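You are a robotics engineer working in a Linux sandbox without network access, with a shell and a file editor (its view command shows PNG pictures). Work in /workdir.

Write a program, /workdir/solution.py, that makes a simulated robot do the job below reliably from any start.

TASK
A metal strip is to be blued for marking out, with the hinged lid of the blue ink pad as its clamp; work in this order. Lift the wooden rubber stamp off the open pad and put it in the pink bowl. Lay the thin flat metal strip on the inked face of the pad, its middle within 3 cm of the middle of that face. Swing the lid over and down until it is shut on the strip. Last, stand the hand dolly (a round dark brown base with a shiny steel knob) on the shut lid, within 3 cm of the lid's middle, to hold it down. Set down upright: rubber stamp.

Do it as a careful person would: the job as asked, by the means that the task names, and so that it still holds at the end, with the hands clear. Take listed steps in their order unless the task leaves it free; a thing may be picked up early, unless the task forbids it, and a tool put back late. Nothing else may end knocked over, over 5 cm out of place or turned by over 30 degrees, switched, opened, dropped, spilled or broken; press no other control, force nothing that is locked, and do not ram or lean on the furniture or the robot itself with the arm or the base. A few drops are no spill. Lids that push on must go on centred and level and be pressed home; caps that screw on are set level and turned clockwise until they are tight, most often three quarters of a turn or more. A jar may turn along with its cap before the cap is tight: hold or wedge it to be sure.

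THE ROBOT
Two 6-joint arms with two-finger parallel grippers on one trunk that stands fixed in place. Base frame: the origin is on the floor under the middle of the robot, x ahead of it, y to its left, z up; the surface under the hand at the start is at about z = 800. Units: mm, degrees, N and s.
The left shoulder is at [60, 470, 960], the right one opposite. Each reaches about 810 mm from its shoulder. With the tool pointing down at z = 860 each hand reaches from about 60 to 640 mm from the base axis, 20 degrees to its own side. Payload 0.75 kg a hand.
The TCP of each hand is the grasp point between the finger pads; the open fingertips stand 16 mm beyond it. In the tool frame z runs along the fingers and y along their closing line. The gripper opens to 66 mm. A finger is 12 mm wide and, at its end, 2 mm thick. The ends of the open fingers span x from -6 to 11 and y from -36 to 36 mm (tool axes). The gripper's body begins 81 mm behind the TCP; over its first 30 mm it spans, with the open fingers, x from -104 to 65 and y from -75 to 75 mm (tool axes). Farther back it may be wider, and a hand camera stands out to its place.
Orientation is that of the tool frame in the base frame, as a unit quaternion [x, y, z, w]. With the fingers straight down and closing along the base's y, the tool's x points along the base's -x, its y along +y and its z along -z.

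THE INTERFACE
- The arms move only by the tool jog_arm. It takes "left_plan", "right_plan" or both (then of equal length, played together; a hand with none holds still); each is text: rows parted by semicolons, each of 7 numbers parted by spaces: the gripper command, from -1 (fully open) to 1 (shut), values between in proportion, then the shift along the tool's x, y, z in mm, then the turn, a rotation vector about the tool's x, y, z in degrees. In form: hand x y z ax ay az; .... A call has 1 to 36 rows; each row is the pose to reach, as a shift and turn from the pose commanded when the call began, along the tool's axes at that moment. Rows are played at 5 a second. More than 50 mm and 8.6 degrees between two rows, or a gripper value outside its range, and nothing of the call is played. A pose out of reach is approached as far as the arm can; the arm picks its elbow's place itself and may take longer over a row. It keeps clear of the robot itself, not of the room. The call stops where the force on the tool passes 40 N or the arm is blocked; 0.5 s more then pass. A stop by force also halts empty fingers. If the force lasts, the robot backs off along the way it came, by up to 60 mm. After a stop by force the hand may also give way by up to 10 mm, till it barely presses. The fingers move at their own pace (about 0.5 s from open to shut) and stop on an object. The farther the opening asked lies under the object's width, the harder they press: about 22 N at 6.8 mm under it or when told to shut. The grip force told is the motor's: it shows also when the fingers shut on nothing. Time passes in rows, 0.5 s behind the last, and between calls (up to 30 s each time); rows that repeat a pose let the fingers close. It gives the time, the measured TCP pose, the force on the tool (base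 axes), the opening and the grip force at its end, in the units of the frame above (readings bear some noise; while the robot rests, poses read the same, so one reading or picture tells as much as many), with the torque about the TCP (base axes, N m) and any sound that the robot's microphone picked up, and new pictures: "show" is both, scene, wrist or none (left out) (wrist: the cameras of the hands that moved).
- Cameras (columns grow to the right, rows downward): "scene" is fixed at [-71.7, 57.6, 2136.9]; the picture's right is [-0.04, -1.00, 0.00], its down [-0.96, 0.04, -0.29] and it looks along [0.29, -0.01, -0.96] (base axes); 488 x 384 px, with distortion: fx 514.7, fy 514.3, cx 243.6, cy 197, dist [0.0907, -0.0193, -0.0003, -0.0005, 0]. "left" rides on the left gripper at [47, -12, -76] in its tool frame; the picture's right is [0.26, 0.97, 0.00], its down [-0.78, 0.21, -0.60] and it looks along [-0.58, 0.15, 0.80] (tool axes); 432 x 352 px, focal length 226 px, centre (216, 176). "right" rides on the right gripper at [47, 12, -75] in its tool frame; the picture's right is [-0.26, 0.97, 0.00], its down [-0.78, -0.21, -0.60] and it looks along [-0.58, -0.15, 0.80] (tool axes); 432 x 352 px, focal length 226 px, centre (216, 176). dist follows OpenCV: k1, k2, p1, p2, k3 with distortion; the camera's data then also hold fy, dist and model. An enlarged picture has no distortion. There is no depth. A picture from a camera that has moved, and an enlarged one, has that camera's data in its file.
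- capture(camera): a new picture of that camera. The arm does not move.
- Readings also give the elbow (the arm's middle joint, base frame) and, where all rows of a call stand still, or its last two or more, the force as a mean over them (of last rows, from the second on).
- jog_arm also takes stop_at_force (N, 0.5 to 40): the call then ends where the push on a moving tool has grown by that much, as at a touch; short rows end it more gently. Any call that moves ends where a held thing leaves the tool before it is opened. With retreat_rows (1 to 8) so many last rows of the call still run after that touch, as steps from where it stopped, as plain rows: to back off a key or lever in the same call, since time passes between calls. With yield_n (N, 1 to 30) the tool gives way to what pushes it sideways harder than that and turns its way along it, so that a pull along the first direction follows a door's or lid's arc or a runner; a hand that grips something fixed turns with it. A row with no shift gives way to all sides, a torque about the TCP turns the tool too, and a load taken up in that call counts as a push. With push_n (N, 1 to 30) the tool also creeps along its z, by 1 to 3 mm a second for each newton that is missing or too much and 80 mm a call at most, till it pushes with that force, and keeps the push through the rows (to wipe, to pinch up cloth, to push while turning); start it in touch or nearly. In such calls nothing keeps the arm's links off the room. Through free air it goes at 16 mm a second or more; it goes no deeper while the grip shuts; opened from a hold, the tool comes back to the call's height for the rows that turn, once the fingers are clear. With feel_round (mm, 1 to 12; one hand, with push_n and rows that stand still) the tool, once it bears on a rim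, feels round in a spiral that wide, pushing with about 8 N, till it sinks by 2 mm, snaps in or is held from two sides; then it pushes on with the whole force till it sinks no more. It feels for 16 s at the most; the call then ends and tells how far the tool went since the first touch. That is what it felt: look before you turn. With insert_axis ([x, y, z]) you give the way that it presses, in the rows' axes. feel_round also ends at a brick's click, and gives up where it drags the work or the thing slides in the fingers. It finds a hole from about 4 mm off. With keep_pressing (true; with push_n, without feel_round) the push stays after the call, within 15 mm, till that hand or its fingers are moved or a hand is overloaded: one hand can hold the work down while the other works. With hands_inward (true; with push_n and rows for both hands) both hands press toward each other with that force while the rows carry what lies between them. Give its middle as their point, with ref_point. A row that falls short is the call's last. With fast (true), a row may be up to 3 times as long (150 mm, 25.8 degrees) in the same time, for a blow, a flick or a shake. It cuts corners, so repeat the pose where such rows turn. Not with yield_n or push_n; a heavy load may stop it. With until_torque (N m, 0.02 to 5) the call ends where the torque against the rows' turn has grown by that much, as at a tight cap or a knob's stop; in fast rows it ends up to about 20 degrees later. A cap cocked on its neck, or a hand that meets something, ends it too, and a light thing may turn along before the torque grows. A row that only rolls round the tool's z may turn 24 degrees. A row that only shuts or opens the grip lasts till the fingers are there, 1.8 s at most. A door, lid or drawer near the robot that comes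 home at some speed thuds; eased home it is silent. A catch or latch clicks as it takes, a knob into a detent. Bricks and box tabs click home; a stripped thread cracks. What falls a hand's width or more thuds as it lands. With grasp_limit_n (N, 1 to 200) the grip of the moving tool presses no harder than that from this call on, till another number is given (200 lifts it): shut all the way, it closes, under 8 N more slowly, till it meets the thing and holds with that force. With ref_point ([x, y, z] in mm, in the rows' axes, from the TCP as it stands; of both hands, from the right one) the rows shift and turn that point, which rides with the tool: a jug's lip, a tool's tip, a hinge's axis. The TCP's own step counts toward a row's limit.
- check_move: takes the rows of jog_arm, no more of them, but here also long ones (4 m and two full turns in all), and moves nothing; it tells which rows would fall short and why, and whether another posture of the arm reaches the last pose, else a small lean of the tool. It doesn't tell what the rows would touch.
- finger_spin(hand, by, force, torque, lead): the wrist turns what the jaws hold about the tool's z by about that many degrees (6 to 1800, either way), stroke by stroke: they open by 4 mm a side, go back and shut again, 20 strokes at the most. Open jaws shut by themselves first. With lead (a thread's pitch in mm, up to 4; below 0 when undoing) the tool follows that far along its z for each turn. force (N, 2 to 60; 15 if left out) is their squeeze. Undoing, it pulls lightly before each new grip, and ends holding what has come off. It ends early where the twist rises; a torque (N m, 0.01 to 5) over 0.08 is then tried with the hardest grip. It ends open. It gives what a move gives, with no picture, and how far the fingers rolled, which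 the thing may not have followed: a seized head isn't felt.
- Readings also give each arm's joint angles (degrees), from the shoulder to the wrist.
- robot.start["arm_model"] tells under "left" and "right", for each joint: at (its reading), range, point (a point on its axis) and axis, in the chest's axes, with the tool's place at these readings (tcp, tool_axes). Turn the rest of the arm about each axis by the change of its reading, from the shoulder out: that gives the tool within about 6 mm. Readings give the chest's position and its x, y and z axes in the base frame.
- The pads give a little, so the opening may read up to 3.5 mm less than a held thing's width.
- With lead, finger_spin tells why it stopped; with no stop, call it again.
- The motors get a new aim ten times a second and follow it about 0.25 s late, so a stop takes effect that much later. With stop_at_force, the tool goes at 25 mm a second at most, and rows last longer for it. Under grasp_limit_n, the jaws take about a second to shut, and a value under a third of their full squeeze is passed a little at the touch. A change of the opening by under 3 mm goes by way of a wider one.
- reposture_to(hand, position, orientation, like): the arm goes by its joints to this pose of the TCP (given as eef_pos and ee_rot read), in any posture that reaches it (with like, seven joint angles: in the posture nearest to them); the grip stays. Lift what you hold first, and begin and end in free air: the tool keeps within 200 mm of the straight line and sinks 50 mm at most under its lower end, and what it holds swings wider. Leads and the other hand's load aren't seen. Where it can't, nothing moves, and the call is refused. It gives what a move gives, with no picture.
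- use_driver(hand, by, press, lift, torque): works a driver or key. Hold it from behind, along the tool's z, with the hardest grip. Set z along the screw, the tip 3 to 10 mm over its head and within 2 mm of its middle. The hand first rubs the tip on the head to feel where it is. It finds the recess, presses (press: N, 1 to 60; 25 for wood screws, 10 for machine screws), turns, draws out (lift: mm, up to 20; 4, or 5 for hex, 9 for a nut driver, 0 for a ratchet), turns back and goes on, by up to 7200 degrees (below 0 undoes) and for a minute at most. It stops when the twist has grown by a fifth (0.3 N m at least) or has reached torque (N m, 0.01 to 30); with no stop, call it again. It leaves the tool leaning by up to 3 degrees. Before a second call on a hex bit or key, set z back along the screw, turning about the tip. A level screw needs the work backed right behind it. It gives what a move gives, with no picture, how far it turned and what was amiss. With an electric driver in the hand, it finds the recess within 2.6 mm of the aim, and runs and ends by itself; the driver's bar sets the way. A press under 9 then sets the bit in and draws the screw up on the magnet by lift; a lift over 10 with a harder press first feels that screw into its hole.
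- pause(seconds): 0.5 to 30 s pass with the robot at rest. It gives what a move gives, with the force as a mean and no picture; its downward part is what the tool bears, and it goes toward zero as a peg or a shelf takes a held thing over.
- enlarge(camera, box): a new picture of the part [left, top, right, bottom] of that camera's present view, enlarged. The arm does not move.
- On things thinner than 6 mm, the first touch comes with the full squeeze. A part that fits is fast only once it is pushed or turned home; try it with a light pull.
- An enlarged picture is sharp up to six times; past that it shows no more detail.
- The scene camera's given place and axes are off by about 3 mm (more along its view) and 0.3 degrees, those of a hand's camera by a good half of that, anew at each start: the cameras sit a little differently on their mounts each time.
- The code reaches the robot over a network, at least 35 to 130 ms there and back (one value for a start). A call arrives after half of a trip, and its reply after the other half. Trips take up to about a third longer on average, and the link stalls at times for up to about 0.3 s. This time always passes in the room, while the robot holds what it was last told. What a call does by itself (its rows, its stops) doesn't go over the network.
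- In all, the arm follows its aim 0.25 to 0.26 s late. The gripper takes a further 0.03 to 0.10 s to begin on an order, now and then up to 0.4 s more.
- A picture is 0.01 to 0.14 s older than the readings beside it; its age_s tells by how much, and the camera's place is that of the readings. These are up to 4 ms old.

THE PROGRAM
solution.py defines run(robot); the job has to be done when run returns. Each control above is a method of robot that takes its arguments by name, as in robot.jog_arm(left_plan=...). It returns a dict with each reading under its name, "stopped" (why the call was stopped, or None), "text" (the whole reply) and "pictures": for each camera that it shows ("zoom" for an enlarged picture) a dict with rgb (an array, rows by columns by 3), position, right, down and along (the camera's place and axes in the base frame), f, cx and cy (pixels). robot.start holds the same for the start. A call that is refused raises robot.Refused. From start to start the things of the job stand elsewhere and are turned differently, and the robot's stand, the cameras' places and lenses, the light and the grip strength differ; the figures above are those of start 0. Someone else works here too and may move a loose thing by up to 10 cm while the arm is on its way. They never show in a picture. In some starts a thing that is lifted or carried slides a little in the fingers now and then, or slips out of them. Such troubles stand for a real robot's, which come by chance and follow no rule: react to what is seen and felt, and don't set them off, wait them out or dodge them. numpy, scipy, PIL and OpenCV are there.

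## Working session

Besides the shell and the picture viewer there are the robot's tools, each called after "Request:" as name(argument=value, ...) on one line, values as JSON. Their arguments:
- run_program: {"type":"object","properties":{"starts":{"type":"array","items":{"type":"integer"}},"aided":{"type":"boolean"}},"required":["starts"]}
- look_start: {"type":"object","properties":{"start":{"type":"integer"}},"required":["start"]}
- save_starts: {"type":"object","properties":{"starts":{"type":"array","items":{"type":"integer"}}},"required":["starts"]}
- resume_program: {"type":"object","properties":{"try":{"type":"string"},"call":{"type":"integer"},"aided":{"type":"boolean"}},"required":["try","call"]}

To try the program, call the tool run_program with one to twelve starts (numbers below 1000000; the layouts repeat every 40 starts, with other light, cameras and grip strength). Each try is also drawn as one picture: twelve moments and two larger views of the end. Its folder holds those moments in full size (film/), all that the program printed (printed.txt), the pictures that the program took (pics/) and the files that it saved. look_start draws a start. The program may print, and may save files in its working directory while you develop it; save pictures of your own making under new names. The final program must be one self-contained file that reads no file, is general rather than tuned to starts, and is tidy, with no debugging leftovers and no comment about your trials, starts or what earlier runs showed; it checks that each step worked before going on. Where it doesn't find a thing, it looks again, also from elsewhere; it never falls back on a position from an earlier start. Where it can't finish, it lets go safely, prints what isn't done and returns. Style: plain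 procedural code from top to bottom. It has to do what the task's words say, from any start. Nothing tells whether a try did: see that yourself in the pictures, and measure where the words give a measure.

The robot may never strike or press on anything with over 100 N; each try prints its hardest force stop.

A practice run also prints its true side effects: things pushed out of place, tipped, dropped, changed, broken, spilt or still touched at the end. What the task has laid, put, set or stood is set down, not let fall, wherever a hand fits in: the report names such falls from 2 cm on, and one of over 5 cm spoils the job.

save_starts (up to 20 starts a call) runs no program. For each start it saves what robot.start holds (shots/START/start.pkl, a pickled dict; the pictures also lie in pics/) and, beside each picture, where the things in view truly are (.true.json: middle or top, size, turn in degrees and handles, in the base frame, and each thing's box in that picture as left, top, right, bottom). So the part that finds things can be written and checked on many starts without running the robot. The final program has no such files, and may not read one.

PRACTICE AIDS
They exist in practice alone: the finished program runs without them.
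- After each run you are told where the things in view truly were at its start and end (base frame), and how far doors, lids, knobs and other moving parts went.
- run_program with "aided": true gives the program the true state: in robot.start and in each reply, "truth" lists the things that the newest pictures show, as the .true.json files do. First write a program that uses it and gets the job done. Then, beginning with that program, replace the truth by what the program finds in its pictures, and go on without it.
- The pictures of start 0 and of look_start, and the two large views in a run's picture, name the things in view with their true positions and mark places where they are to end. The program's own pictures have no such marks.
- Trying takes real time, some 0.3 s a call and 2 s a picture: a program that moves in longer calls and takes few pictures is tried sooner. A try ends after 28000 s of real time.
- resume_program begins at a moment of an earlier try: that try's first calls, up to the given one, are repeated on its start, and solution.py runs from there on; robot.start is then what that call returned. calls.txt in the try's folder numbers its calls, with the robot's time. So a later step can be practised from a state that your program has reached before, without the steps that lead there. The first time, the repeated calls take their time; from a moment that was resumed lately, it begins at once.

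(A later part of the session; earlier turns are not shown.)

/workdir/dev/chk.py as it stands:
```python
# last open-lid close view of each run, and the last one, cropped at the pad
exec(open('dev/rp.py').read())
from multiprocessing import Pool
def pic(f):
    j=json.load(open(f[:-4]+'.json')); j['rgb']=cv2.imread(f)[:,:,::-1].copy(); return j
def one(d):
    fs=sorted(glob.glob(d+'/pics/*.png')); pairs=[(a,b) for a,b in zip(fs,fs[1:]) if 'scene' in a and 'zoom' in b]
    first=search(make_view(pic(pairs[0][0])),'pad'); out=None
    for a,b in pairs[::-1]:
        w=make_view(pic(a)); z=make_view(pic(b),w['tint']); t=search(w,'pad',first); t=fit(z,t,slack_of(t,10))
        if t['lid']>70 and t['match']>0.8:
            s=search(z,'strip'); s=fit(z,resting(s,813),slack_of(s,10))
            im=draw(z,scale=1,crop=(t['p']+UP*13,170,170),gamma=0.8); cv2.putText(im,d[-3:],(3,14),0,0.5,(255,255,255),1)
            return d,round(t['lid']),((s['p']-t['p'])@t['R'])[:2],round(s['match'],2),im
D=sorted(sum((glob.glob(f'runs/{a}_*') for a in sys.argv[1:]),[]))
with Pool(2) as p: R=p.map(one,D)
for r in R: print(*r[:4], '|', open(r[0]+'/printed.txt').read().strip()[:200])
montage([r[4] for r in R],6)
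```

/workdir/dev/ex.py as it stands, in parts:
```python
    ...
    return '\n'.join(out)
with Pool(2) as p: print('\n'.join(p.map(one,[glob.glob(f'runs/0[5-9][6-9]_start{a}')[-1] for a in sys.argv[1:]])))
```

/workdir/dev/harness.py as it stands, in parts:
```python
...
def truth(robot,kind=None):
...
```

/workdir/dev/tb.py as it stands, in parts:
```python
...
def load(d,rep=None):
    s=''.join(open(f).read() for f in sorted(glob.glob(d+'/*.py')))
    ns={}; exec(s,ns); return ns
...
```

Request:
run_program(starts=[300,301,302,303,304,305,306,307,308,309,310,311])

```text
start 300: the program ran to its end; ended at 197 s after 147 calls; force stops 0; side effects: none; picture: runs/060_start300/film.png
truly, at the start (base frame, mm): rubber stamp middle [390.0, 184.0, 851.0], turned -90.0 degrees; pink bowl top [586.0, 24.0, 804.0], turned -169.0 degrees; aluminium offcut middle [249.0, 318.0, 801.0], turned -90.0 degrees; ink pad middle [400.0, 184.0, 806.0], turned -90.0 degrees; ink pad lid middle [461.0, 184.0, 841.0], turned to 120.6 degrees (shut 0.0, open 170.0); hand dolly middle [315.0, 80.0, 831.0], turned 0.0 degrees; large loaf tin set middle [645.0, -500.0, 855.0], turned -90.0 degrees; wood chip middle [550.0, 354.0, 802.0], turned -90.0 degrees
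truly, at the end (base frame, mm): rubber stamp middle [589.0, 23.0, 842.0], turned -108.0 degrees; pink bowl top [587.0, 23.0, 804.0], turned -169.0 degrees; ink pad middle [401.0, 181.0, 806.0], turned -88.0 degrees; ink pad lid middle [400.0, 181.0, 817.0], turned to 0.6 degrees (shut 0.0, open 170.0); hand dolly middle [404.0, 181.0, 850.0], turned 17.0 degrees; wood chip middle [550.0, 354.0, 802.0], turned -90.0 degrees; large loaf tin set middle [645.0, -500.0, 855.0], turned -90.0 degrees
truly, parts that move: ink pad lid turns from 0 (shut) to 170 (open) degrees: 120.6 at the start, 0.2 to 122.1 on the way, 0.6 at the end

start 301: the program ran to its end; ended at 211 s after 161 calls; force stops 0; side effects: none; picture: runs/060_start301/film.png
truly, at the start (base frame, mm): rubber stamp middle [440.0, 117.0, 851.0], turned -90.0 degrees; pink bowl top [628.0, -69.0, 804.0], turned 31.0 degrees; aluminium offcut middle [436.0, 296.0, 801.0], turned -90.0 degrees; ink pad middle [450.0, 117.0, 806.0], turned -90.0 degrees; ink pad lid middle [511.0, 117.0, 841.0], turned to 120.6 degrees (shut 0.0, open 170.0); hand dolly middle [368.0, -157.0, 831.0], turned -102.0 degrees; pink bowl middle [628.0, -69.0, 828.0], turned 31.0 degrees
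truly, at the end (base frame, mm): rubber stamp middle [629.0, -67.0, 842.0], turned -113.0 degrees; ink pad middle [452.0, 121.0, 806.0], turned -91.0 degrees; ink pad lid middle [451.0, 121.0, 816.0], turned to 0.5 degrees (shut 0.0, open 170.0); hand dolly middle [446.0, 121.0, 850.0], turned -61.0 degrees
truly, parts that move: ink pad lid turns from 0 (shut) to 170 (open) degrees: 120.6 at the start, 0.2 to 121.3 on the way, 0.5 at the end

start 302: the program ran to its end; ended at 191 s after 142 calls; force stops 0; side effects: none; picture: runs/060_start302/film.png
truly, at the start (base frame, mm): rubber stamp middle [479.0, -50.0, 851.0], turned -90.0 degrees; pink bowl top [655.0, -196.0, 804.0], turned -149.0 degrees; aluminium offcut middle [441.0, 109.0, 801.0], turned -90.0 degrees; ink pad middle [489.0, -50.0, 806.0], turned -90.0 degrees; ink pad lid middle [550.0, -50.0, 841.0], turned to 120.6 degrees (shut 0.0, open 170.0); hand dolly middle [343.0, -186.0, 831.0], turned 34.0 degrees
truly, at the end (base frame, mm): rubber stamp middle [657.0, -195.0, 842.0], turned -111.0 degrees; aluminium offcut middle [478.0, -56.0, 814.0], turned -71.0 degrees; ink pad middle [481.0, -51.0, 806.0], turned -90.0 degrees; ink pad lid middle [481.0, -51.0, 817.0], turned to 0.6 degrees (shut 0.0, open 170.0); hand dolly middle [484.0, -49.0, 850.0], turned 33.0 degrees
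truly, parts that move: ink pad lid turns from 0 (shut) to 170 (open) degrees: 120.6 at the start, 0.3 to 124.4 on the way, 0.6 at the end

start 303: the program ran to its end; ended at 212 s after 158 calls; force stops 0; side effects: none; picture: runs/060_start303/film.png
truly, at the start (base frame, mm): rubber stamp middle [474.0, 50.0, 851.0], turned -90.0 degrees; pink bowl top [670.0, -169.0, 804.0], turned 107.0 degrees; aluminium offcut middle [555.0, 231.0, 801.0], turned -90.0 degrees; ink pad middle [484.0, 50.0, 806.0], turned -90.0 degrees; ink pad lid middle [545.0, 50.0, 841.0], turned to 120.6 degrees (shut 0.0, open 170.0); hand dolly middle [358.0, -161.0, 831.0], turned -118.0 degrees; wood chip middle [634.0, 220.0, 802.0], turned -90.0 degrees
truly, at the end (base frame, mm): rubber stamp middle [673.0, -169.0, 842.0], turned -117.0 degrees; ink pad middle [481.0, 51.0, 806.0], turned -91.0 degrees; ink pad lid middle [480.0, 51.0, 816.0], turned to 0.6 degrees (shut 0.0, open 170.0); hand dolly middle [478.0, 49.0, 850.0], turned -95.0 degrees
truly, parts that move: ink pad lid turns from 0 (shut) to 170 (open) degrees: 120.6 at the start, 0.3 to 121.6 on the way, 0.6 at the end

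start 304: the program ran to its end; ended at 183 s after 130 calls; force stops 0; side effects: none; picture: runs/060_start304/film.png
truly, at the start (base frame, mm): rubber stamp middle [328.0, 50.0, 851.0], turned -90.0 degrees; pink bowl top [542.0, -162.0, 804.0], turned -36.0 degrees; aluminium offcut middle [355.0, 267.0, 801.0], turned -90.0 degrees; ink pad middle [338.0, 50.0, 806.0], turned -90.0 degrees; ink pad lid middle [399.0, 50.0, 841.0], turned to 120.6 degrees (shut 0.0, open 170.0); hand dolly middle [272.0, -195.0, 831.0], turned -111.0 degrees; pink bowl middle [542.0, -162.0, 828.0], turned -36.0 degrees; wood chip middle [488.0, 220.0, 802.0], turned -90.0 degrees
truly, at the end (base frame, mm): rubber stamp middle [541.0, -159.0, 842.0], turned -119.0 degrees; ink pad middle [341.0, 53.0, 806.0], turned -90.0 degrees; ink pad lid middle [341.0, 53.0, 817.0], turned to 0.6 degrees (shut 0.0, open 170.0); hand dolly middle [340.0, 54.0, 850.0], turned -101.0 degrees; wood chip middle [488.0, 220.0, 802.0], turned -90.0 degrees; large loaf tin set middle [645.0, -500.0, 855.0], turned -90.0 degrees
truly, parts that move: ink pad lid turns from 0 (shut) to 170 (open) degrees: 120.6 at the start, 0.3 to 122.5 on the way, 0.6 at the end

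start 305: the program ran to its end; ended at 175 s after 131 calls; force stops 0; side effects: none; picture: runs/060_start305/film.png
truly, at the start (base frame, mm): rubber stamp middle [337.0, 100.0, 851.0], turned -90.0 degrees; pink bowl top [516.0, -59.0, 804.0], turned 17.0 degrees; aluminium offcut middle [309.0, 302.0, 801.0], turned -90.0 degrees; ink pad middle [347.0, 100.0, 806.0], turned -90.0 degrees; ink pad lid middle [408.0, 100.0, 841.0], turned to 120.6 degrees (shut 0.0, open 170.0); hand dolly middle [312.0, -77.0, 831.0], turned -52.0 degrees; wood chip middle [497.0, 270.0, 802.0], turned -90.0 degrees; pink bowl middle [516.0, -59.0, 828.0], turned 17.0 degrees
truly, at the end (base frame, mm): rubber stamp middle [516.0, -57.0, 842.0], turned -110.0 degrees; ink pad middle [344.0, 97.0, 806.0], turned -90.0 degrees; ink pad lid middle [343.0, 97.0, 817.0], turned to 0.7 degrees (shut 0.0, open 170.0); hand dolly middle [347.0, 97.0, 850.0], turned -39.0 degrees; wood chip middle [497.0, 270.0, 802.0], turned -90.0 degrees
truly, parts that move: ink pad lid turns from 0 (shut) to 170 (open) degrees: 120.6 at the start, 0.3 to 122.3 on the way, 0.7 at the end

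start 306: the program ran to its end; ended at 190 s after 143 calls; force stops 0; side effects: none; picture: runs/060_start306/film.png
truly, at the start (base frame, mm): rubber stamp middle [560.0, -50.0, 851.0], turned -90.0 degrees; pink bowl top [704.0, -230.0, 804.0], turned 177.0 degrees; aluminium offcut middle [650.0, 178.0, 801.0], turned -90.0 degrees; ink pad middle [570.0, -50.0, 806.0], turned -90.0 degrees; ink pad lid middle [631.0, -50.0, 841.0], turned to 120.6 degrees (shut 0.0, open 170.0); hand dolly middle [433.0, -293.0, 831.0], turned -139.0 degrees; pink bowl middle [704.0, -230.0, 828.0], turned 177.0 degrees; wood chip middle [720.0, 120.0, 802.0], turned -90.0 degrees
truly, at the end (base frame, mm): rubber stamp middle [705.0, -227.0, 842.0], turned -110.0 degrees; pink bowl top [704.0, -230.0, 804.0], turned 177.0 degrees; aluminium offcut middle [573.0, -51.0, 814.0], turned -136.0 degrees; ink pad middle [569.0, -48.0, 806.0], turned -91.0 degrees; ink pad lid middle [568.0, -48.0, 817.0], turned to 0.7 degrees (shut 0.0, open 170.0); hand dolly middle [568.0, -48.0, 850.0], turned -127.0 degrees
truly, parts that move: ink pad lid turns from 0 (shut) to 170 (open) degrees: 120.6 at the start, 0.3 to 121.4 on the way, 0.7 at the end

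start 307: the program ran to its end; ended at 172 s after 125 calls; force stops 0; side effects: none; picture: runs/060_start307/film.png
truly, at the start (base frame, mm): rubber stamp middle [277.0, 0.0, 851.0], turned -90.0 degrees; pink bowl top [474.0, -180.0, 804.0], turned 45.0 degrees; aluminium offcut middle [209.0, 268.0, 801.0], turned -90.0 degrees; ink pad middle [287.0, 0.0, 806.0], turned -90.0 degrees; ink pad lid middle [348.0, 0.0, 841.0], turned to 120.6 degrees (shut 0.0, open 170.0); hand dolly middle [220.0, -221.0, 831.0], turned -27.0 degrees; wood chip middle [437.0, 170.0, 802.0], turned -90.0 degrees; pink bowl middle [474.0, -180.0, 828.0], turned 45.0 degrees
truly, at the end (base frame, mm): rubber stamp middle [474.0, -179.0, 842.0], turned -121.0 degrees; pink bowl top [474.0, -180.0, 804.0], turned 45.0 degrees; aluminium offcut middle [287.0, -3.0, 814.0], turned -115.0 degrees; ink pad middle [286.0, -2.0, 806.0], turned -90.0 degrees; ink pad lid middle [285.0, -2.0, 817.0], turned to 0.6 degrees (shut 0.0, open 170.0); hand dolly middle [286.0, 0.0, 850.0], turned -19.0 degrees; pink bowl middle [474.0, -180.0, 828.0], turned 45.0 degrees; wood chip middle [437.0, 170.0, 802.0], turned -90.0 degrees
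truly, parts that move: ink pad lid turns from 0 (shut) to 170 (open) degrees: 120.6 at the start, 0.4 to 121.3 on the way, 0.6 at the end

start 308: the program ran to its end; ended at 187 s after 132 calls; force stops 0; side effects: none; picture: runs/060_start308/film.png
truly, at the start (base frame, mm): rubber stamp middle [440.0, 144.0, 851.0], turned -90.0 degrees; pink bowl top [598.0, -147.0, 804.0], turned -116.0 degrees; aluminium offcut middle [453.0, 280.0, 801.0], turned -90.0 degrees; ink pad middle [450.0, 144.0, 806.0], turned -90.0 degrees; ink pad lid middle [511.0, 144.0, 841.0], turned to 120.6 degrees (shut 0.0, open 170.0); hand dolly middle [273.0, -66.0, 831.0], turned 100.0 degrees; pink bowl middle [598.0, -147.0, 828.0], turned -116.0 degrees
truly, at the end (base frame, mm): rubber stamp middle [599.0, -145.0, 842.0], turned -136.0 degrees; pink bowl top [600.0, -146.0, 804.0], turned -115.0 degrees; ink pad middle [448.0, 142.0, 806.0], turned -90.0 degrees; ink pad lid middle [447.0, 142.0, 817.0], turned to 0.7 degrees (shut 0.0, open 170.0); hand dolly middle [451.0, 141.0, 850.0], turned 129.0 degrees; wood chip middle [600.0, 314.0, 802.0], turned -90.0 degrees
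truly, parts that move: ink pad lid turns from 0 (shut) to 170 (open) degrees: 120.6 at the start, 0.2 to 122.1 on the way, 0.7 at the end

start 309: the program ran to its end; ended at 172 s after 121 calls; force stops 0; side effects: none; picture: runs/060_start309/film.png
truly, at the start (base frame, mm): rubber stamp middle [406.0, 50.0, 851.0], turned -90.0 degrees; pink bowl top [578.0, -119.0, 804.0], turned 175.0 degrees; aluminium offcut middle [387.0, 187.0, 801.0], turned -90.0 degrees; ink pad middle [416.0, 50.0, 806.0], turned -90.0 degrees; ink pad lid middle [477.0, 50.0, 841.0], turned to 120.6 degrees (shut 0.0, open 170.0); hand dolly middle [391.0, -68.0, 831.0], turned -58.0 degrees; wood chip middle [566.0, 220.0, 802.0], turned -90.0 degrees; pink bowl middle [578.0, -119.0, 828.0], turned 175.0 degrees
truly, at the end (base frame, mm): rubber stamp middle [574.0, -118.0, 842.0], turned -111.0 degrees; ink pad middle [416.0, 51.0, 806.0], turned -90.0 degrees; ink pad lid middle [415.0, 51.0, 817.0], turned to 0.6 degrees (shut 0.0, open 170.0); hand dolly middle [416.0, 48.0, 850.0], turned -53.0 degrees
truly, parts that move: ink pad lid turns from 0 (shut) to 170 (open) degrees: 120.6 at the start, 0.3 to 122.6 on the way, 0.6 at the end

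start 310: the program ran to its end; ended at 212 s after 141 calls; force stops 0; side effects: none; picture: runs/060_start310/film.png
truly, at the start (base frame, mm): rubber stamp middle [326.0, 0.0, 851.0], turned -90.0 degrees; pink bowl top [551.0, -207.0, 804.0], turned -38.0 degrees; aluminium offcut middle [357.0, 292.0, 801.0], turned -90.0 degrees; ink pad middle [336.0, 0.0, 806.0], turned -90.0 degrees; ink pad lid middle [397.0, 0.0, 841.0], turned to 120.6 degrees (shut 0.0, open 170.0); hand dolly middle [275.0, -223.0, 831.0], turned 6.0 degrees; pink bowl middle [551.0, -207.0, 828.0], turned -38.0 degrees; wood chip middle [486.0, 170.0, 802.0], turned -90.0 degrees
truly, at the end (base frame, mm): rubber stamp middle [554.0, -207.0, 842.0], turned -123.0 degrees; pink bowl top [552.0, -206.0, 804.0], turned -38.0 degrees; aluminium offcut middle [334.0, -1.0, 814.0], turned 121.0 degrees; ink pad middle [334.0, 3.0, 806.0], turned -90.0 degrees; ink pad lid middle [333.0, 3.0, 817.0], turned to 0.7 degrees (shut 0.0, open 170.0); hand dolly middle [334.0, 6.0, 850.0], turned 15.0 degrees
truly, parts that move: ink pad lid turns from 0 (shut) to 170 (open) degrees: 120.6 at the start, 0.2 to 122.1 on the way, 0.7 at the end

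start 311: the program ran to its end; ended at 181 s after 133 calls; force stops 0; side effects: none; picture: runs/060_start311/film.png
truly, at the start (base frame, mm): rubber stamp middle [402.0, 100.0, 851.0], turned -90.0 degrees; pink bowl top [577.0, -52.0, 804.0], turned 39.0 degrees; aluminium offcut middle [298.0, 215.0, 801.0], turned -90.0 degrees; ink pad middle [412.0, 100.0, 806.0], turned -90.0 degrees; ink pad lid middle [473.0, 100.0, 841.0], turned to 120.6 degrees (shut 0.0, open 170.0); hand dolly middle [289.0, -100.0, 831.0], turned 127.0 degrees; pink bowl middle [577.0, -52.0, 828.0], turned 39.0 degrees; wood chip middle [562.0, 270.0, 802.0], turned -90.0 degrees
truly, at the end (base frame, mm): rubber stamp middle [577.0, -49.0, 842.0], turned -111.0 degrees; ink pad middle [412.0, 100.0, 806.0], turned -90.0 degrees; ink pad lid middle [411.0, 100.0, 817.0], turned to 0.6 degrees (shut 0.0, open 170.0); hand dolly middle [411.0, 98.0, 850.0], turned 149.0 degrees; wood chip middle [562.0, 270.0, 802.0], turned -90.0 degrees
truly, parts that move: ink pad lid turns from 0 (shut) to 170 (open) degrees: 120.6 at the start, 0.3 to 123.7 on the way, 0.6 at the end
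```

Request:
run_program(starts=[312,313,314,315,316,317,318,319,322,326,329,338])

```text
start 312: the program ran to its end; ended at 192 s after 140 calls; force stops 0; side effects: none; picture: runs/061_start312/film.png
truly, at the start (base frame, mm): rubber stamp middle [390.0, 12.0, 851.0], turned -90.0 degrees; pink bowl top [582.0, -150.0, 804.0], turned 148.0 degrees; aluminium offcut middle [509.0, 151.0, 801.0], turned -90.0 degrees; ink pad middle [400.0, 12.0, 806.0], turned -90.0 degrees; ink pad lid middle [461.0, 12.0, 841.0], turned to 120.6 degrees (shut 0.0, open 170.0); hand dolly middle [390.0, -124.0, 831.0], turned 180.0 degrees; pink bowl middle [582.0, -150.0, 828.0], turned 148.0 degrees; wood chip middle [550.0, 182.0, 802.0], turned -90.0 degrees
truly, at the end (base frame, mm): rubber stamp middle [578.0, -152.0, 842.0], turned -114.0 degrees; pink bowl top [581.0, -151.0, 804.0], turned 148.0 degrees; ink pad middle [397.0, 15.0, 806.0], turned -90.0 degrees; ink pad lid middle [396.0, 15.0, 817.0], turned to 0.7 degrees (shut 0.0, open 170.0); hand dolly middle [399.0, 17.0, 850.0], turned -171.0 degrees; large loaf tin set middle [645.0, -500.0, 855.0], turned -90.0 degrees
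truly, parts that move: ink pad lid turns from 0 (shut) to 170 (open) degrees: 120.6 at the start, 0.3 to 121.4 on the way, 0.7 at the end

start 313: the program ran to its end; ended at 180 s after 129 calls; force stops 1, the hardest at 40 N; side effects: none; picture: runs/061_start313/film.png
truly, at the start (base frame, mm): rubber stamp middle [282.0, 0.0, 851.0], turned -90.0 degrees; pink bowl top [372.0, -190.0, 804.0], turned -90.0 degrees; aluminium offcut middle [360.0, 144.0, 801.0], turned -90.0 degrees; ink pad middle [292.0, 0.0, 806.0], turned -90.0 degrees; ink pad lid middle [353.0, 0.0, 841.0], turned to 120.6 degrees (shut 0.0, open 170.0); hand dolly middle [239.0, -119.0, 831.0], turned 74.0 degrees; pink bowl middle [372.0, -190.0, 828.0], turned -90.0 degrees; wood chip middle [442.0, 170.0, 802.0], turned -90.0 degrees
truly, at the end (base frame, mm): rubber stamp middle [370.0, -187.0, 842.0], turned -114.0 degrees; ink pad middle [294.0, 2.0, 806.0], turned -90.0 degrees; ink pad lid middle [293.0, 2.0, 817.0], turned to 0.6 degrees (shut 0.0, open 170.0); hand dolly middle [296.0, 2.0, 850.0], turned 74.0 degrees; pink bowl middle [372.0, -190.0, 828.0], turned -90.0 degrees; wood chip middle [442.0, 170.0, 802.0], turned -90.0 degrees; large loaf tin set middle [645.0, -550.0, 855.0], turned -90.0 degrees
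truly, parts that move: ink pad lid turns from 0 (shut) to 170 (open) degrees: 120.6 at the start, 0.3 to 122 on the way, 0.6 at the end

start 314: the program ran to its end; ended at 169 s after 126 calls; force stops 0; side effects: none; picture: runs/061_start314/film.png
truly, at the start (base frame, mm): rubber stamp middle [493.0, -50.0, 851.0], turned -90.0 degrees; pink bowl top [670.0, -187.0, 804.0], turned 6.0 degrees; aluminium offcut middle [568.0, 21.0, 801.0], turned -90.0 degrees; ink pad middle [503.0, -50.0, 806.0], turned -90.0 degrees; ink pad lid middle [564.0, -50.0, 841.0], turned to 120.6 degrees (shut 0.0, open 170.0); hand dolly middle [312.0, -236.0, 831.0], turned -142.0 degrees; wood chip middle [653.0, 120.0, 802.0], turned -90.0 degrees; pink bowl middle [670.0, -187.0, 828.0], turned 6.0 degrees
truly, at the end (base frame, mm): rubber stamp middle [674.0, -187.0, 842.0], turned -112.0 degrees; aluminium offcut middle [499.0, -52.0, 814.0], turned -70.0 degrees; ink pad middle [502.0, -51.0, 806.0], turned -90.0 degrees; ink pad lid middle [501.0, -51.0, 817.0], turned to 0.6 degrees (shut 0.0, open 170.0); hand dolly middle [503.0, -50.0, 850.0], turned -142.0 degrees
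truly, parts that move: ink pad lid turns from 0 (shut) to 170 (open) degrees: 120.6 at the start, 0.2 to 121.7 on the way, 0.6 at the end

start 315: the program ran to its end; ended at 223 s after 170 calls; force stops 1, the hardest at 40 N; side effects: ink pad was pushed out of place; picture: runs/061_start315/film.png
truly, at the start (base frame, mm): rubber stamp middle [530.0, 50.0, 851.0], turned -90.0 degrees; pink bowl top [656.0, -150.0, 804.0], turned -132.0 degrees; aluminium offcut middle [623.0, 212.0, 801.0], turned -90.0 degrees; ink pad middle [540.0, 50.0, 806.0], turned -90.0 degrees; ink pad lid middle [601.0, 50.0, 841.0], turned to 120.6 degrees (shut 0.0, open 170.0); hand dolly middle [443.0, -151.0, 831.0], turned -119.0 degrees; wood chip middle [690.0, 220.0, 802.0], turned -90.0 degrees
truly, at the end (base frame, mm): rubber stamp middle [657.0, -150.0, 842.0], turned -112.0 degrees; ink pad middle [543.0, 103.0, 806.0], turned -85.0 degrees; ink pad lid middle [542.0, 103.0, 816.0], turned to 0.6 degrees (shut 0.0, open 170.0); hand dolly middle [540.0, 104.0, 850.0], turned -116.0 degrees; large loaf tin set middle [652.0, -522.0, 855.0], turned -86.0 degrees
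truly, parts that move: ink pad lid turns from 0 (shut) to 170 (open) degrees: 120.6 at the start, 0.3 to 122.1 on the way, 0.6 at the end

start 316: the program ran to its end; ended at 175 s after 129 calls; force stops 0; side effects: none; picture: runs/061_start316/film.png
truly, at the start (base frame, mm): rubber stamp middle [284.0, 50.0, 851.0], turned -90.0 degrees; pink bowl top [477.0, -93.0, 804.0], turned -166.0 degrees; aluminium offcut middle [369.0, 253.0, 801.0], turned -90.0 degrees; ink pad middle [294.0, 50.0, 806.0], turned -90.0 degrees; ink pad lid middle [355.0, 50.0, 841.0], turned to 120.6 degrees (shut 0.0, open 170.0); hand dolly middle [246.0, -111.0, 831.0], turned 89.0 degrees; wood chip middle [444.0, 220.0, 802.0], turned -90.0 degrees; pink bowl middle [477.0, -93.0, 828.0], turned -166.0 degrees
truly, at the end (base frame, mm): rubber stamp middle [475.0, -92.0, 842.0], turned -114.0 degrees; pink bowl top [477.0, -93.0, 804.0], turned -166.0 degrees; ink pad middle [294.0, 55.0, 806.0], turned -90.0 degrees; ink pad lid middle [294.0, 55.0, 817.0], turned to 0.6 degrees (shut 0.0, open 170.0); hand dolly middle [294.0, 57.0, 850.0], turned 93.0 degrees; wood chip middle [444.0, 220.0, 802.0], turned -90.0 degrees; large loaf tin set middle [645.0, -500.0, 855.0], turned -90.0 degrees
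truly, parts that move: ink pad lid turns from 0 (shut) to 170 (open) degrees: 120.6 at the start, 0.2 to 121.3 on the way, 0.6 at the end

start 317: the program ran to its end; ended at 186 s after 135 calls; force stops 0; side effects: none; picture: runs/061_start317/film.png
truly, at the start (base frame, mm): rubber stamp middle [350.0, 50.0, 851.0], turned -90.0 degrees; pink bowl top [539.0, -90.0, 804.0], turned -60.0 degrees; aluminium offcut middle [403.0, 261.0, 801.0], turned -90.0 degrees; ink pad middle [360.0, 50.0, 806.0], turned -90.0 degrees; ink pad lid middle [421.0, 50.0, 841.0], turned to 120.6 degrees (shut 0.0, open 170.0); hand dolly middle [285.0, -124.0, 831.0], turned 33.0 degrees; pink bowl middle [539.0, -90.0, 828.0], turned -60.0 degrees; wood chip middle [510.0, 220.0, 802.0], turned -90.0 degrees
truly, at the end (base frame, mm): rubber stamp middle [535.0, -88.0, 842.0], turned -110.0 degrees; ink pad middle [357.0, 45.0, 806.0], turned -90.0 degrees; ink pad lid middle [356.0, 45.0, 817.0], turned to 0.7 degrees (shut 0.0, open 170.0); hand dolly middle [359.0, 45.0, 850.0], turned 35.0 degrees; wood chip middle [510.0, 220.0, 802.0], turned -90.0 degrees
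truly, parts that move: ink pad lid turns from 0 (shut) to 170 (open) degrees: 120.6 at the start, 0.2 to 122.3 on the way, 0.7 at the end

start 318: the program ran to its end; ended at 236 s after 156 calls; force stops 0; side effects: none; picture: runs/061_start318/film.png
truly, at the start (base frame, mm): rubber stamp middle [550.0, 50.0, 851.0], turned -90.0 degrees; pink bowl top [701.0, -159.0, 804.0], turned -157.0 degrees; aluminium offcut middle [492.0, 117.0, 801.0], turned -90.0 degrees; ink pad middle [560.0, 50.0, 806.0], turned -90.0 degrees; ink pad lid middle [621.0, 50.0, 841.0], turned to 120.6 degrees (shut 0.0, open 170.0); hand dolly middle [405.0, -159.0, 831.0], turned -49.0 degrees
truly, at the end (base frame, mm): rubber stamp middle [702.0, -159.0, 842.0], turned -112.0 degrees; pink bowl top [701.0, -159.0, 804.0], turned -157.0 degrees; ink pad middle [555.0, 51.0, 806.0], turned -90.0 degrees; ink pad lid middle [555.0, 51.0, 817.0], turned to 0.6 degrees (shut 0.0, open 170.0); hand dolly middle [556.0, 53.0, 850.0], turned -28.0 degrees
truly, parts that move: ink pad lid turns from 0 (shut) to 170 (open) degrees: 120.6 at the start, 0.4 to 124.2 on the way, 0.6 at the end

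start 319: the program ran to its end; ended at 183 s after 130 calls; force stops 0; side effects: none; picture: runs/061_start319/film.png
truly, at the start (base frame, mm): rubber stamp middle [377.0, 0.0, 851.0], turned -90.0 degrees; pink bowl top [579.0, -126.0, 804.0], turned 83.0 degrees; aluminium offcut middle [282.0, 165.0, 801.0], turned -90.0 degrees; ink pad middle [387.0, 0.0, 806.0], turned -90.0 degrees; ink pad lid middle [448.0, 0.0, 841.0], turned to 120.6 degrees (shut 0.0, open 170.0); hand dolly middle [304.0, -184.0, 831.0], turned 26.0 degrees; wood chip middle [537.0, 170.0, 802.0], turned -90.0 degrees; pink bowl middle [579.0, -126.0, 828.0], turned 83.0 degrees
truly, at the end (base frame, mm): rubber stamp middle [577.0, -123.0, 842.0], turned -110.0 degrees; ink pad middle [389.0, 1.0, 806.0], turned -90.0 degrees; ink pad lid middle [388.0, 1.0, 817.0], turned to 0.6 degrees (shut 0.0, open 170.0); hand dolly middle [391.0, 2.0, 850.0], turned 32.0 degrees
truly, parts that move: ink pad lid turns from 0 (shut) to 170 (open) degrees: 120.6 at the start, 0.3 to 121.2 on the way, 0.6 at the end

start 322: the program ran to its end; ended at 233 s after 183 calls; force stops 0; side effects: none; picture: runs/061_start322/film.png
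truly, at the start (base frame, mm): rubber stamp middle [561.0, -50.0, 851.0], turned -90.0 degrees; pink bowl top [699.0, -232.0, 804.0], turned 154.0 degrees; aluminium offcut middle [582.0, 106.0, 801.0], turned -90.0 degrees; ink pad middle [571.0, -50.0, 806.0], turned -90.0 degrees; ink pad lid middle [632.0, -50.0, 841.0], turned to 120.6 degrees (shut 0.0, open 170.0); hand dolly middle [353.0, -182.0, 831.0], turned -114.0 degrees; pink bowl middle [699.0, -232.0, 828.0], turned 154.0 degrees
truly, at the end (base frame, mm): rubber stamp middle [698.0, -231.0, 842.0], turned -111.0 degrees; aluminium offcut middle [574.0, -54.0, 814.0], turned -46.0 degrees; ink pad middle [569.0, -51.0, 806.0], turned -91.0 degrees; ink pad lid middle [569.0, -51.0, 817.0], turned to 0.7 degrees (shut 0.0, open 170.0); hand dolly middle [568.0, -51.0, 850.0], turned -119.0 degrees
truly, parts that move: ink pad lid turns from 0 (shut) to 170 (open) degrees: 120.6 at the start, 0.2 to 121.5 on the way, 0.7 at the end

start 326: the program ran to its end; ended at 240 s after 178 calls; force stops 0; side effects: none; picture: runs/061_start326/film.png
truly, at the start (base frame, mm): rubber stamp middle [624.0, 150.0, 851.0], turned -90.0 degrees; pink bowl top [595.0, -77.0, 804.0], turned -78.0 degrees; aluminium offcut middle [623.0, 285.0, 801.0], turned -90.0 degrees; ink pad middle [634.0, 150.0, 806.0], turned -90.0 degrees; ink pad lid middle [695.0, 150.0, 841.0], turned to 120.6 degrees (shut 0.0, open 170.0); hand dolly middle [478.0, 138.0, 831.0], turned 27.0 degrees; pink bowl middle [595.0, -77.0, 828.0], turned -78.0 degrees
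truly, at the end (base frame, mm): rubber stamp middle [596.0, -76.0, 842.0], turned -131.0 degrees; ink pad middle [621.0, 149.0, 806.0], turned -88.0 degrees; ink pad lid middle [621.0, 149.0, 817.0], turned to 0.6 degrees (shut 0.0, open 170.0); hand dolly middle [617.0, 148.0, 850.0], turned 36.0 degrees
truly, parts that move: ink pad lid turns from 0 (shut) to 170 (open) degrees: 120.6 at the start, 0.2 to 121.8 on the way, 0.6 at the end

start 329: the program ran to its end; ended at 179 s after 131 calls; force stops 0; side effects: none; picture: runs/061_start329/film.png
truly, at the start (base frame, mm): rubber stamp middle [490.0, 11.0, 851.0], turned -90.0 degrees; pink bowl top [638.0, -132.0, 804.0], turned -87.0 degrees; aluminium offcut middle [569.0, 126.0, 801.0], turned -90.0 degrees; ink pad middle [500.0, 11.0, 806.0], turned -90.0 degrees; ink pad lid middle [561.0, 11.0, 841.0], turned to 120.6 degrees (shut 0.0, open 170.0); hand dolly middle [352.0, -96.0, 831.0], turned -5.0 degrees; wood chip middle [650.0, 181.0, 802.0], turned -90.0 degrees; pink bowl middle [638.0, -132.0, 828.0], turned -87.0 degrees
truly, at the end (base frame, mm): rubber stamp middle [640.0, -130.0, 842.0], turned -112.0 degrees; ink pad middle [497.0, 15.0, 806.0], turned -92.0 degrees; ink pad lid middle [496.0, 15.0, 816.0], turned to 0.6 degrees (shut 0.0, open 170.0); hand dolly middle [496.0, 16.0, 850.0], turned 12.0 degrees
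truly, parts that move: ink pad lid turns from 0 (shut) to 170 (open) degrees: 120.6 at the start, 0.2 to 123 on the way, 0.6 at the end

start 338: the program ran to its end; ended at 178 s after 133 calls; force stops 0; side effects: none; picture: runs/061_start338/film.png
truly, at the start (base frame, mm): rubber stamp middle [548.0, 50.0, 851.0], turned -90.0 degrees; pink bowl top [644.0, -189.0, 804.0], turned 10.0 degrees; aluminium offcut middle [490.0, 71.0, 801.0], turned -90.0 degrees; ink pad middle [558.0, 50.0, 806.0], turned -90.0 degrees; ink pad lid middle [619.0, 50.0, 841.0], turned to 120.6 degrees (shut 0.0, open 170.0); hand dolly middle [363.0, -1.0, 831.0], turned -176.0 degrees; wood chip middle [708.0, 220.0, 802.0], turned -90.0 degrees
truly, at the end (base frame, mm): rubber stamp middle [641.0, -189.0, 842.0], turned -92.0 degrees; ink pad middle [554.0, 50.0, 806.0], turned -91.0 degrees; ink pad lid middle [553.0, 50.0, 817.0], turned to 0.6 degrees (shut 0.0, open 170.0); hand dolly middle [552.0, 52.0, 850.0], turned -159.0 degrees
truly, parts that move: ink pad lid turns from 0 (shut) to 170 (open) degrees: 120.6 at the start, 0.2 to 121.3 on the way, 0.6 at the end
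```

```bash
cd /workdir && cmp solution.py dev/final_v5.py && python dev/chk.py 060 061; echo "-- scene pictures per try (7 = no step repeated)"; for d in runs/060_* runs/061_*; do echo -n "${d: -3}:$(ls $d/pics | grep -c 'scene.png') "; done
```

```text
runs/060_start300 86 [-2.7  0.9] 1.0 | 
runs/060_start301 85 [-5.  -4.1] 1.0 | 
runs/060_start302 72 [-3.8 -4.3] 1.0 | 
runs/060_start303 85 [-3.  -0.2] 1.0 | 
runs/060_start304 86 [-0.9 -0.9] 1.0 | 
runs/060_start305 87 [4.7 1.1] 1.0 | 
runs/060_start306 88 [ 4.2 -2.7] 0.96 | 
runs/060_start307 121 [ 0.8 -1.3] 1.0 | 
runs/060_start308 74 [ 1.9 -0.5] 1.0 | 
runs/060_start309 122 [-4.1  0. ] 1.0 | 
runs/060_start310 88 [-0.1 -3.3] 0.98 | 
runs/060_start311 122 [-3. -1.] 1.0 | 
runs/061_start312 87 [2.7 1.4] 1.0 | 
runs/061_start313 86 [-2.3 -1. ] 1.0 | 
runs/061_start314 89 [-3.5 -1. ] 1.0 | 
runs/061_start315 86 [-3.4 -2.9] 1.0 | 
runs/061_start316 85 [-3.9 -2.1] 1.0 | 
runs/061_start317 83 [0.6 0.9] 1.0 | 
runs/061_start318 89 [-1.1 -3.2] 1.0 | 
runs/061_start319 86 [-4.4  1.4] 1.0 | 
runs/061_start322 86 [ 4.7 -2.5] 0.99 | 
runs/061_start326 92 [ 1.4 -1.7] 1.0 | 
runs/061_start329 87 [-5.4 -4.2] 1.0 | 
runs/061_start338 85 [ 0.2 -0.9] 1.0 | 
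-- scene pictures per try (7 = no step repeated)
300:8 301:8 302:7 303:8 304:7 305:7 306:7 307:7 308:7 309:7 310:8 311:7 312:7 313:7 314:7 315:9 316:7 317:7 318:8 319:7 322:9 326:9 329:7 338:7 
```

View /workdir/runs/061_start315/film.png

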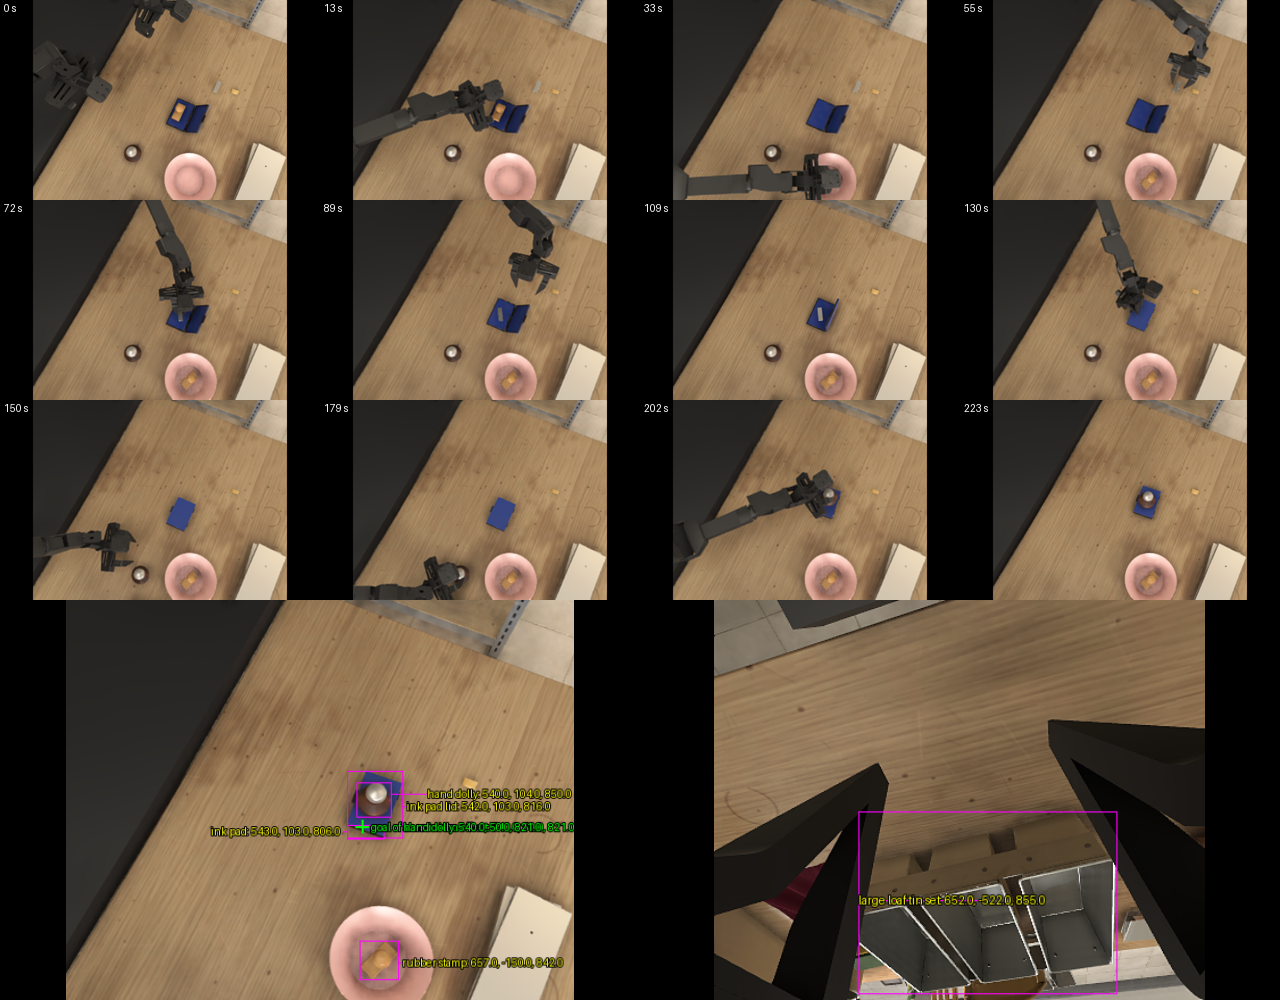

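```bash
cd /workdir && sed -i "s#runs/0\[5-9\]\[6-9\]_start{a}#runs/{a}#" dev/ex.py && python dev/ex.py 061_start315 061_start313 061_start322 061_start326 061_start318 060_start300 060_start301 060_start303 060_start310; cat runs/061_start315/calls.txt | sed 's/jog_arm/j/; s/capture/C/; s/enlarge/E/; s/ s / /' | tr '\n' ';' | cut -c1-2600; grep -l "loaf" shots/*/pics/000_scene.true.json | wc -l; python - <<'EOF'
import json,glob
for s in (35,):
    for f in glob.glob(f'/workdir/shots/{s}/pics/*.true.json'):
        print(f,[(t['name'],t.get('centre'),t.get('size'),t.get('yaw')) for t in json.load(open(f))['things']])
EOF
```

```text
runs/061_start315
  004 : pad[540  48] lid120 bowl[ 656 -151] stamp[529  53] strip[623 210] dolly[ 443 -152]
  036 r011..022 x5: stamp[ 658 -151]
  075 l044..062 x5: strip[538  51]
  093 l082..086 x3: pad[542  50] lid87
  119 l100..116 x4: pad[539  49] lid16
  137 r125..132 x3: dolly[ 499 -206]
  166 r143..163 x6: pad[542 101] lid7 dolly[ 679 -134] tilt109 m0.3
  193 r170..174 x2: dolly[539 110]
runs/061_start313
  004 : pad[293   1] lid121 bowl[ 374 -189] stamp[280   3] strip[361 144] dolly[ 240 -119]
  036 r010..022 x5: stamp[ 371 -185]
  074 l042..061 x5: strip[292   1]
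  093 l079..086 x3: pad[296   2] lid86
  123 l098..120 x4: pad[292   1] lid26
  150 r127..139 x5: dolly[293   7]
runs/061_start322
  004 : pad[567 -49] lid121 bowl[ 695 -232] stamp[555 -48] strip[579 107] dolly[ 348 -182]
  037 r011..023 x5: stamp[ 694 -231]
  069 l045..063 x5: strip[565  55]
  113 l076..098 x5: strip[569 -52]
  132 r120..125 x3: pad[566 -51] lid86
  148 r138..141 x2:
  176 r154..173 x4: pad[563 -52] lid25
  209 r182..192 x5: dolly[561 -49]
runs/061_start326
  004 : pad[634 154] lid120 bowl[595 -73] stamp[622 156] strip[623 289] dolly[478 142]
  034 l010..021 x5: stamp[402   0]
  071 r041..056 x5: stamp[595 -72]
  090 l077..085 x3: strip[677 264]
  128 l095..116 x5: strip[630 155]
  143 l133..138 x3: pad[624 153] lid92
  168 l148..165 x4: pad[618 152] lid27
  203 l173..185 x5: dolly[614 154]
runs/061_start318
  004 : pad[555  53] lid118 bowl[ 695 -155] stamp[546  51] strip[487 119] dolly[ 401 -156]
  038 r010..022 x5: stamp[ 699 -158]
  079 l044..065 x5: strip[552  48]
  099 l085..092 x3: pad[552  53] lid89
  131 l105..129 x4: pad[548  55] lid15
  148 l137..139 x2:
  181 l153..166 x5: dolly[553  52]
runs/060_start300
  003 : pad[396 180] lid119 bowl[583  22] stamp[386 186] strip[244 312] dolly[312  76]
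  039 l009..021 x5: stamp[588  21]
  056 l045..051 x3: strip[253 243]
  095 l061..082 x5: strip[395 182]
  115 l100..108 x3: pad[397 177] lid85
  142 l119..139 x4: pad[397 178] lid2
  170 l146..157 x5: dolly[400 185]
runs/060_start301
  004 : pad[448 119] lid120 bowl[625 -66] stamp[436 120] strip[435 296] dolly[ 366 -154]
  037 r011..022 x5: stamp[626 -65]
  056 l045..051 x3: strip[379 339]
  095 l064..082 x5: strip[445 119]
  118 l102..111 x3: pad[452 122] lid86
  148 l124..145 x4: pad[447 121] lid27
  186 l154..169 x5: pad[448 122] lid15 dolly[441 125]
runs/060_start303
  004 : pad[490  46] lid120 bowl[ 675 -172] stamp[478  51] strip[561 226] dolly[ 364 -164]
  037 r011..023 x5: stamp[ 679 -171]
  059 l045..053 x3: strip[573 150]
  101 l066..087 x5: strip[485  50]
  123 l108..116 x3: pad[489  46] lid85
  150 l129..148 x4: pad[486  48] lid0
  182 r156..166 x5: dolly[482  53]
runs/060_start310
  004 : pad[336  -5] lid120 bowl[ 551 -210] stamp[321  -8] strip[357 285] dolly[ 275 -229]
  034 r011..022 x5: stamp[ 553 -213]
  051 l041..046 x3: strip[440 255]
  092 l058..079 x5: strip[332 -11]
  109 l098..102 x3: pad[334  -3] lid86
  136 r115..133 x4: pad[333  -3] lid0
  164 r141..151 x5: dolly[329  -5]
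1 2.6 j;2 5.8 j;3 5.9 C;4 6.9 E;5 7.2 E;6 7.9 E;7 8.3 E;8 13.3 j;9 13.4 C;10 15.1 j;11 15.2 C;12 17.8 j;13 17.9 C;14 20.3 j;15 21.7 j;16 21.8 C;17 26.9 j;18 27.0 C;19 29.4 j;20 30.2 j;21 31.0 j;22 31.8 j;23 32.6 j;24 33.4 j;25 34.2 j;26 35.0 j;27 37.6 j;28 39.2 j;29 43.0 j;30 43.1 C;31 43.6 E;32 43.9 E;33 44.4 E;34 44.9 E;35 45.2 E;36 49.9 j;37 50.0 C;38 52.4 j;39 52.5 C;40 54.9 j;41 55.0 C;42 56.1 j;43 56.9 j;44 57.7 j;45 58.5 j;46 59.2 j;47 60.0 j;48 61.9 j;49 63.4 j;50 63.5 C;51 67.5 j;52 67.5 C;53 69.3 j;54 70.1 j;55 70.9 j;56 71.7 j;57 72.5 j;58 73.2 j;59 74.0 j;60 76.3 j;61 77.9 j;62 82.3 j;63 82.4 C;64 82.8 E;65 83.1 E;66 83.5 E;67 84.0 E;68 89.3 j;69 89.3 C;70 90.5 j;71 90.6 C;72 93.4 j;73 93.5 C;74 100.4 j;75 101.8 j;76 103.4 j;77 108.4 j;78 108.5 C;79 108.9 E;80 109.2 E;81 109.6 E;82 110.1 E;83 114.7 j;84 114.8 C;85 116.0 j;86 116.1 C;87 118.2 j;88 120.6 j;89 120.7 C;90 122.5 j;91 128.7 j;92 129.5 j;93 130.4 j;94 131.2 j;95 132.0 j;96 133.6 j;97 135.8 j;98 135.9 C;99 140.3 j;100 140.4 C;101 140.8 E;102 141.1 E;103 141.4 E;104 141.8 E;105 145.7 j;106 145.8 C;107 147.5 j;108 147.6 C;109 150.4 j;110 151.2 j;111 152.0 j;112 152.1 C;113 154.1 j;114 155.7 j;115 158.7 j;116 158.8 C;117 159.3 E;118 159.6 E;119 160.0 E;120 160.3 E;121 164.3 j;122 164.4 C;123 166.0 j;124 166.1 C;125 168.9 j;126 169.9 j;127 170.8 j;128 171.8 j;129 172.7 j;130 172.7 C;131 173.8 j;132 174.6 j;133 175.4 j;134 176.2 j;135 176.3 C;136 178.7 j;137 180.1 j;138 180.2 C;139 185.6 j;140 185.7 C;141 190.6 j;142 190.7 C;143 191.0 E;144 191.3 E;145 191.7 E;146 191.9 C;147 198.7 j;148 201.7 j;149 201.8 C;150 202.2 E;151 203.5 j;152 204.3 j;153 205.1 j;154 205.8 j;155 206.6 j;156 207.4 j;157 208.2 j;158 209.0 j;159 209.8 j;160 210.6 j;161 211.4 j;162 212.2 j;163 212.9 j;164 215.4 j;165 217.2 j;166 221.6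 j;167 221.7 C;168 222.3 E;169 222.5 E;170 222.9 E;
0
/workdir/shots/35/pics/000_scene.true.json [('rubber stamp', [530.0, 50.0, 851.0], [62.0, 30.0, 76.0], -90.0), ('pink bowl', None, [76.0, 76.0], -132.0), ('aluminium offcut', [623.0, 212.0, 801.0], [50.0, 16.0, 3.0], -90.0), ('ink pad', [540.0, 50.0, 806.0], [110.0, 72.0, 13.0], -90.0), ('ink pad lid', [601.0, 50.0, 841.0], None, None), ('hand dolly', [443.0, -151.0, 831.0], [62.0, 62.0, 63.0], -119.0)]
/workdir/shots/35/pics/000_right.true.json [('rubber stamp', [530.0, 50.0, 851.0], [62.0, 30.0, 76.0], -90.0), ('pink bowl', None, [76.0, 76.0], -132.0), ('aluminium offcut', [623.0, 212.0, 801.0], [50.0, 16.0, 3.0], -90.0), ('ink pad', [540.0, 50.0, 806.0], [110.0, 72.0, 13.0], -90.0), ('ink pad lid', [601.0, 50.0, 841.0], None, None), ('hand dolly', [443.0, -151.0, 831.0], [62.0, 62.0, 63.0], -119.0)]
/workdir/shots/35/pics/000_left.true.json [('rubber stamp', [530.0, 50.0, 851.0], [62.0, 30.0, 76.0], -90.0), ('pink bowl', None, [76.0, 76.0], -132.0), ('aluminium offcut', [623.0, 212.0, 801.0], [50.0, 16.0, 3.0], -90.0), ('ink pad', [540.0, 50.0, 806.0], [110.0, 72.0, 13.0], -90.0), ('ink pad lid', [601.0, 50.0, 841.0], None, None), ('hand dolly', [443.0, -151.0, 831.0], [62.0, 62.0, 63.0], -119.0)]
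```

```bash
cd /workdir && python - <<'EOF'
import cv2,glob,numpy as np,json
d='runs/061_start315'
fs=[f for f in sorted(glob.glob(d+'/pics/*.png')) if 137<=int(f.split('/')[-1][:3])<=174 and 'scene' not in f]
ims=[]
for f in fs:
    im=cv2.resize(cv2.imread(f),(312,254),interpolation=cv2.INTER_AREA); cv2.putText(im,f.split('/')[-1][:-4],(3,14),0,0.5,(255,255,255),1); ims.append(im)
    j=json.load(open(f[:-4]+'.json'))
    if 'right.' in f: print(f[-13:],j['position'],j['along'])
while len(ims)%5: ims.append(ims[0]*0)
cv2.imwrite('dev/b.png',np.vstack([np.hstack(ims[i:i+5]) for i in range(0,len(ims),5)]))
EOF
cat > solution.py <<'EOF'
import sys
sys.path.insert(0,'/workdir/dev')
import harness
def run(robot):
    s=robot.start
    print(s['stopped'],s['right_eef_pos'],s['right_ee_rot'],s['right_wrist_force'],s['right_width'],s['right_joint angles'])
    print(harness.truth(robot,'dolly'),harness.truth(robot))
EOF
```

```text
143_right.png [414.5, -303.0, 988.2] [0.6801, 0.6319, -0.3718]
145_right.png [407.9, -304.4, 940.7] [0.7132, 0.6812, -0.1651]
152_right.png [439.4, -265.7, 878.7] [0.7322, 0.664, -0.1519]
157_right.png [440.0, -271.2, 877.3] [0.7192, 0.676, -0.1607]
161_right.png [435.8, -284.4, 882.6] [0.7482, 0.6348, -0.1928]
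163_right.png [493.9, -21.1, 904.6] [0.781, 0.5761, -0.2415]
170_right.png [290.7, -453.6, 1112.3] [0.9649, -0.0985, -0.2433]
174_right.png [476.0, 35.2, 921.4] [0.7362, 0.6712, -0.0865]
```

Request:
resume_program(try="061_start315", call=139, aided=true)

```text
start 315: the program ran to its end; ended at 186 s after 2 calls; force stops 0; side effects: ink pad was pushed out of place; dolly is still touched; picture: runs/062_start315/film.png
truly, at the start (base frame, mm): rubber stamp middle [530.0, 50.0, 851.0], turned -90.0 degrees; pink bowl top [656.0, -150.0, 804.0], turned -132.0 degrees; aluminium offcut middle [623.0, 212.0, 801.0], turned -90.0 degrees; ink pad middle [540.0, 50.0, 806.0], turned -90.0 degrees; ink pad lid middle [601.0, 50.0, 841.0], turned to 120.6 degrees (shut 0.0, open 170.0); hand dolly middle [443.0, -151.0, 831.0], turned -119.0 degrees; wood chip middle [690.0, 220.0, 802.0], turned -90.0 degrees
truly, at the end (base frame, mm): rubber stamp middle [657.0, -150.0, 842.0], turned -112.0 degrees; aluminium offcut middle [540.0, 100.0, 814.0], turned -56.0 degrees; ink pad middle [543.0, 104.0, 806.0], turned -85.0 degrees; ink pad lid middle [543.0, 104.0, 817.0], turned to 1.2 degrees (shut 0.0, open 170.0); hand dolly middle [559.0, 37.0, 852.0], turned -123.0 degrees; pink bowl middle [657.0, -149.0, 828.0], turned -132.0 degrees; wood chip middle [690.0, 220.0, 802.0], turned -90.0 degrees; small tin lid middle [865.0, -88.0, 825.0], turned -4.0 degrees; small tin lid middle [865.0, -84.0, 805.0], turned -4.0 degrees; small tin lid middle [867.0, -86.0, 815.0], turned 3.0 degrees
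truly, parts that move: ink pad lid turns from 0 (shut) to 170 (open) degrees: 120.6 at the start, 1 to 122.1 on the way, 1.2 at the end
None [561.2, 30.6, 877.9] [-0.347, 0.871, 0.156, 0.312] [-23.4, -22.1, -0.6] 36.0 [44.2, 56.0, 0.0, 43.4, 4.2, 39.9, -1.4]
[([559.0, 37.0, 852.0], -123.0, 5)] ([543.0, 104.0, 806.0], -85.0, 0, 1.2)
```

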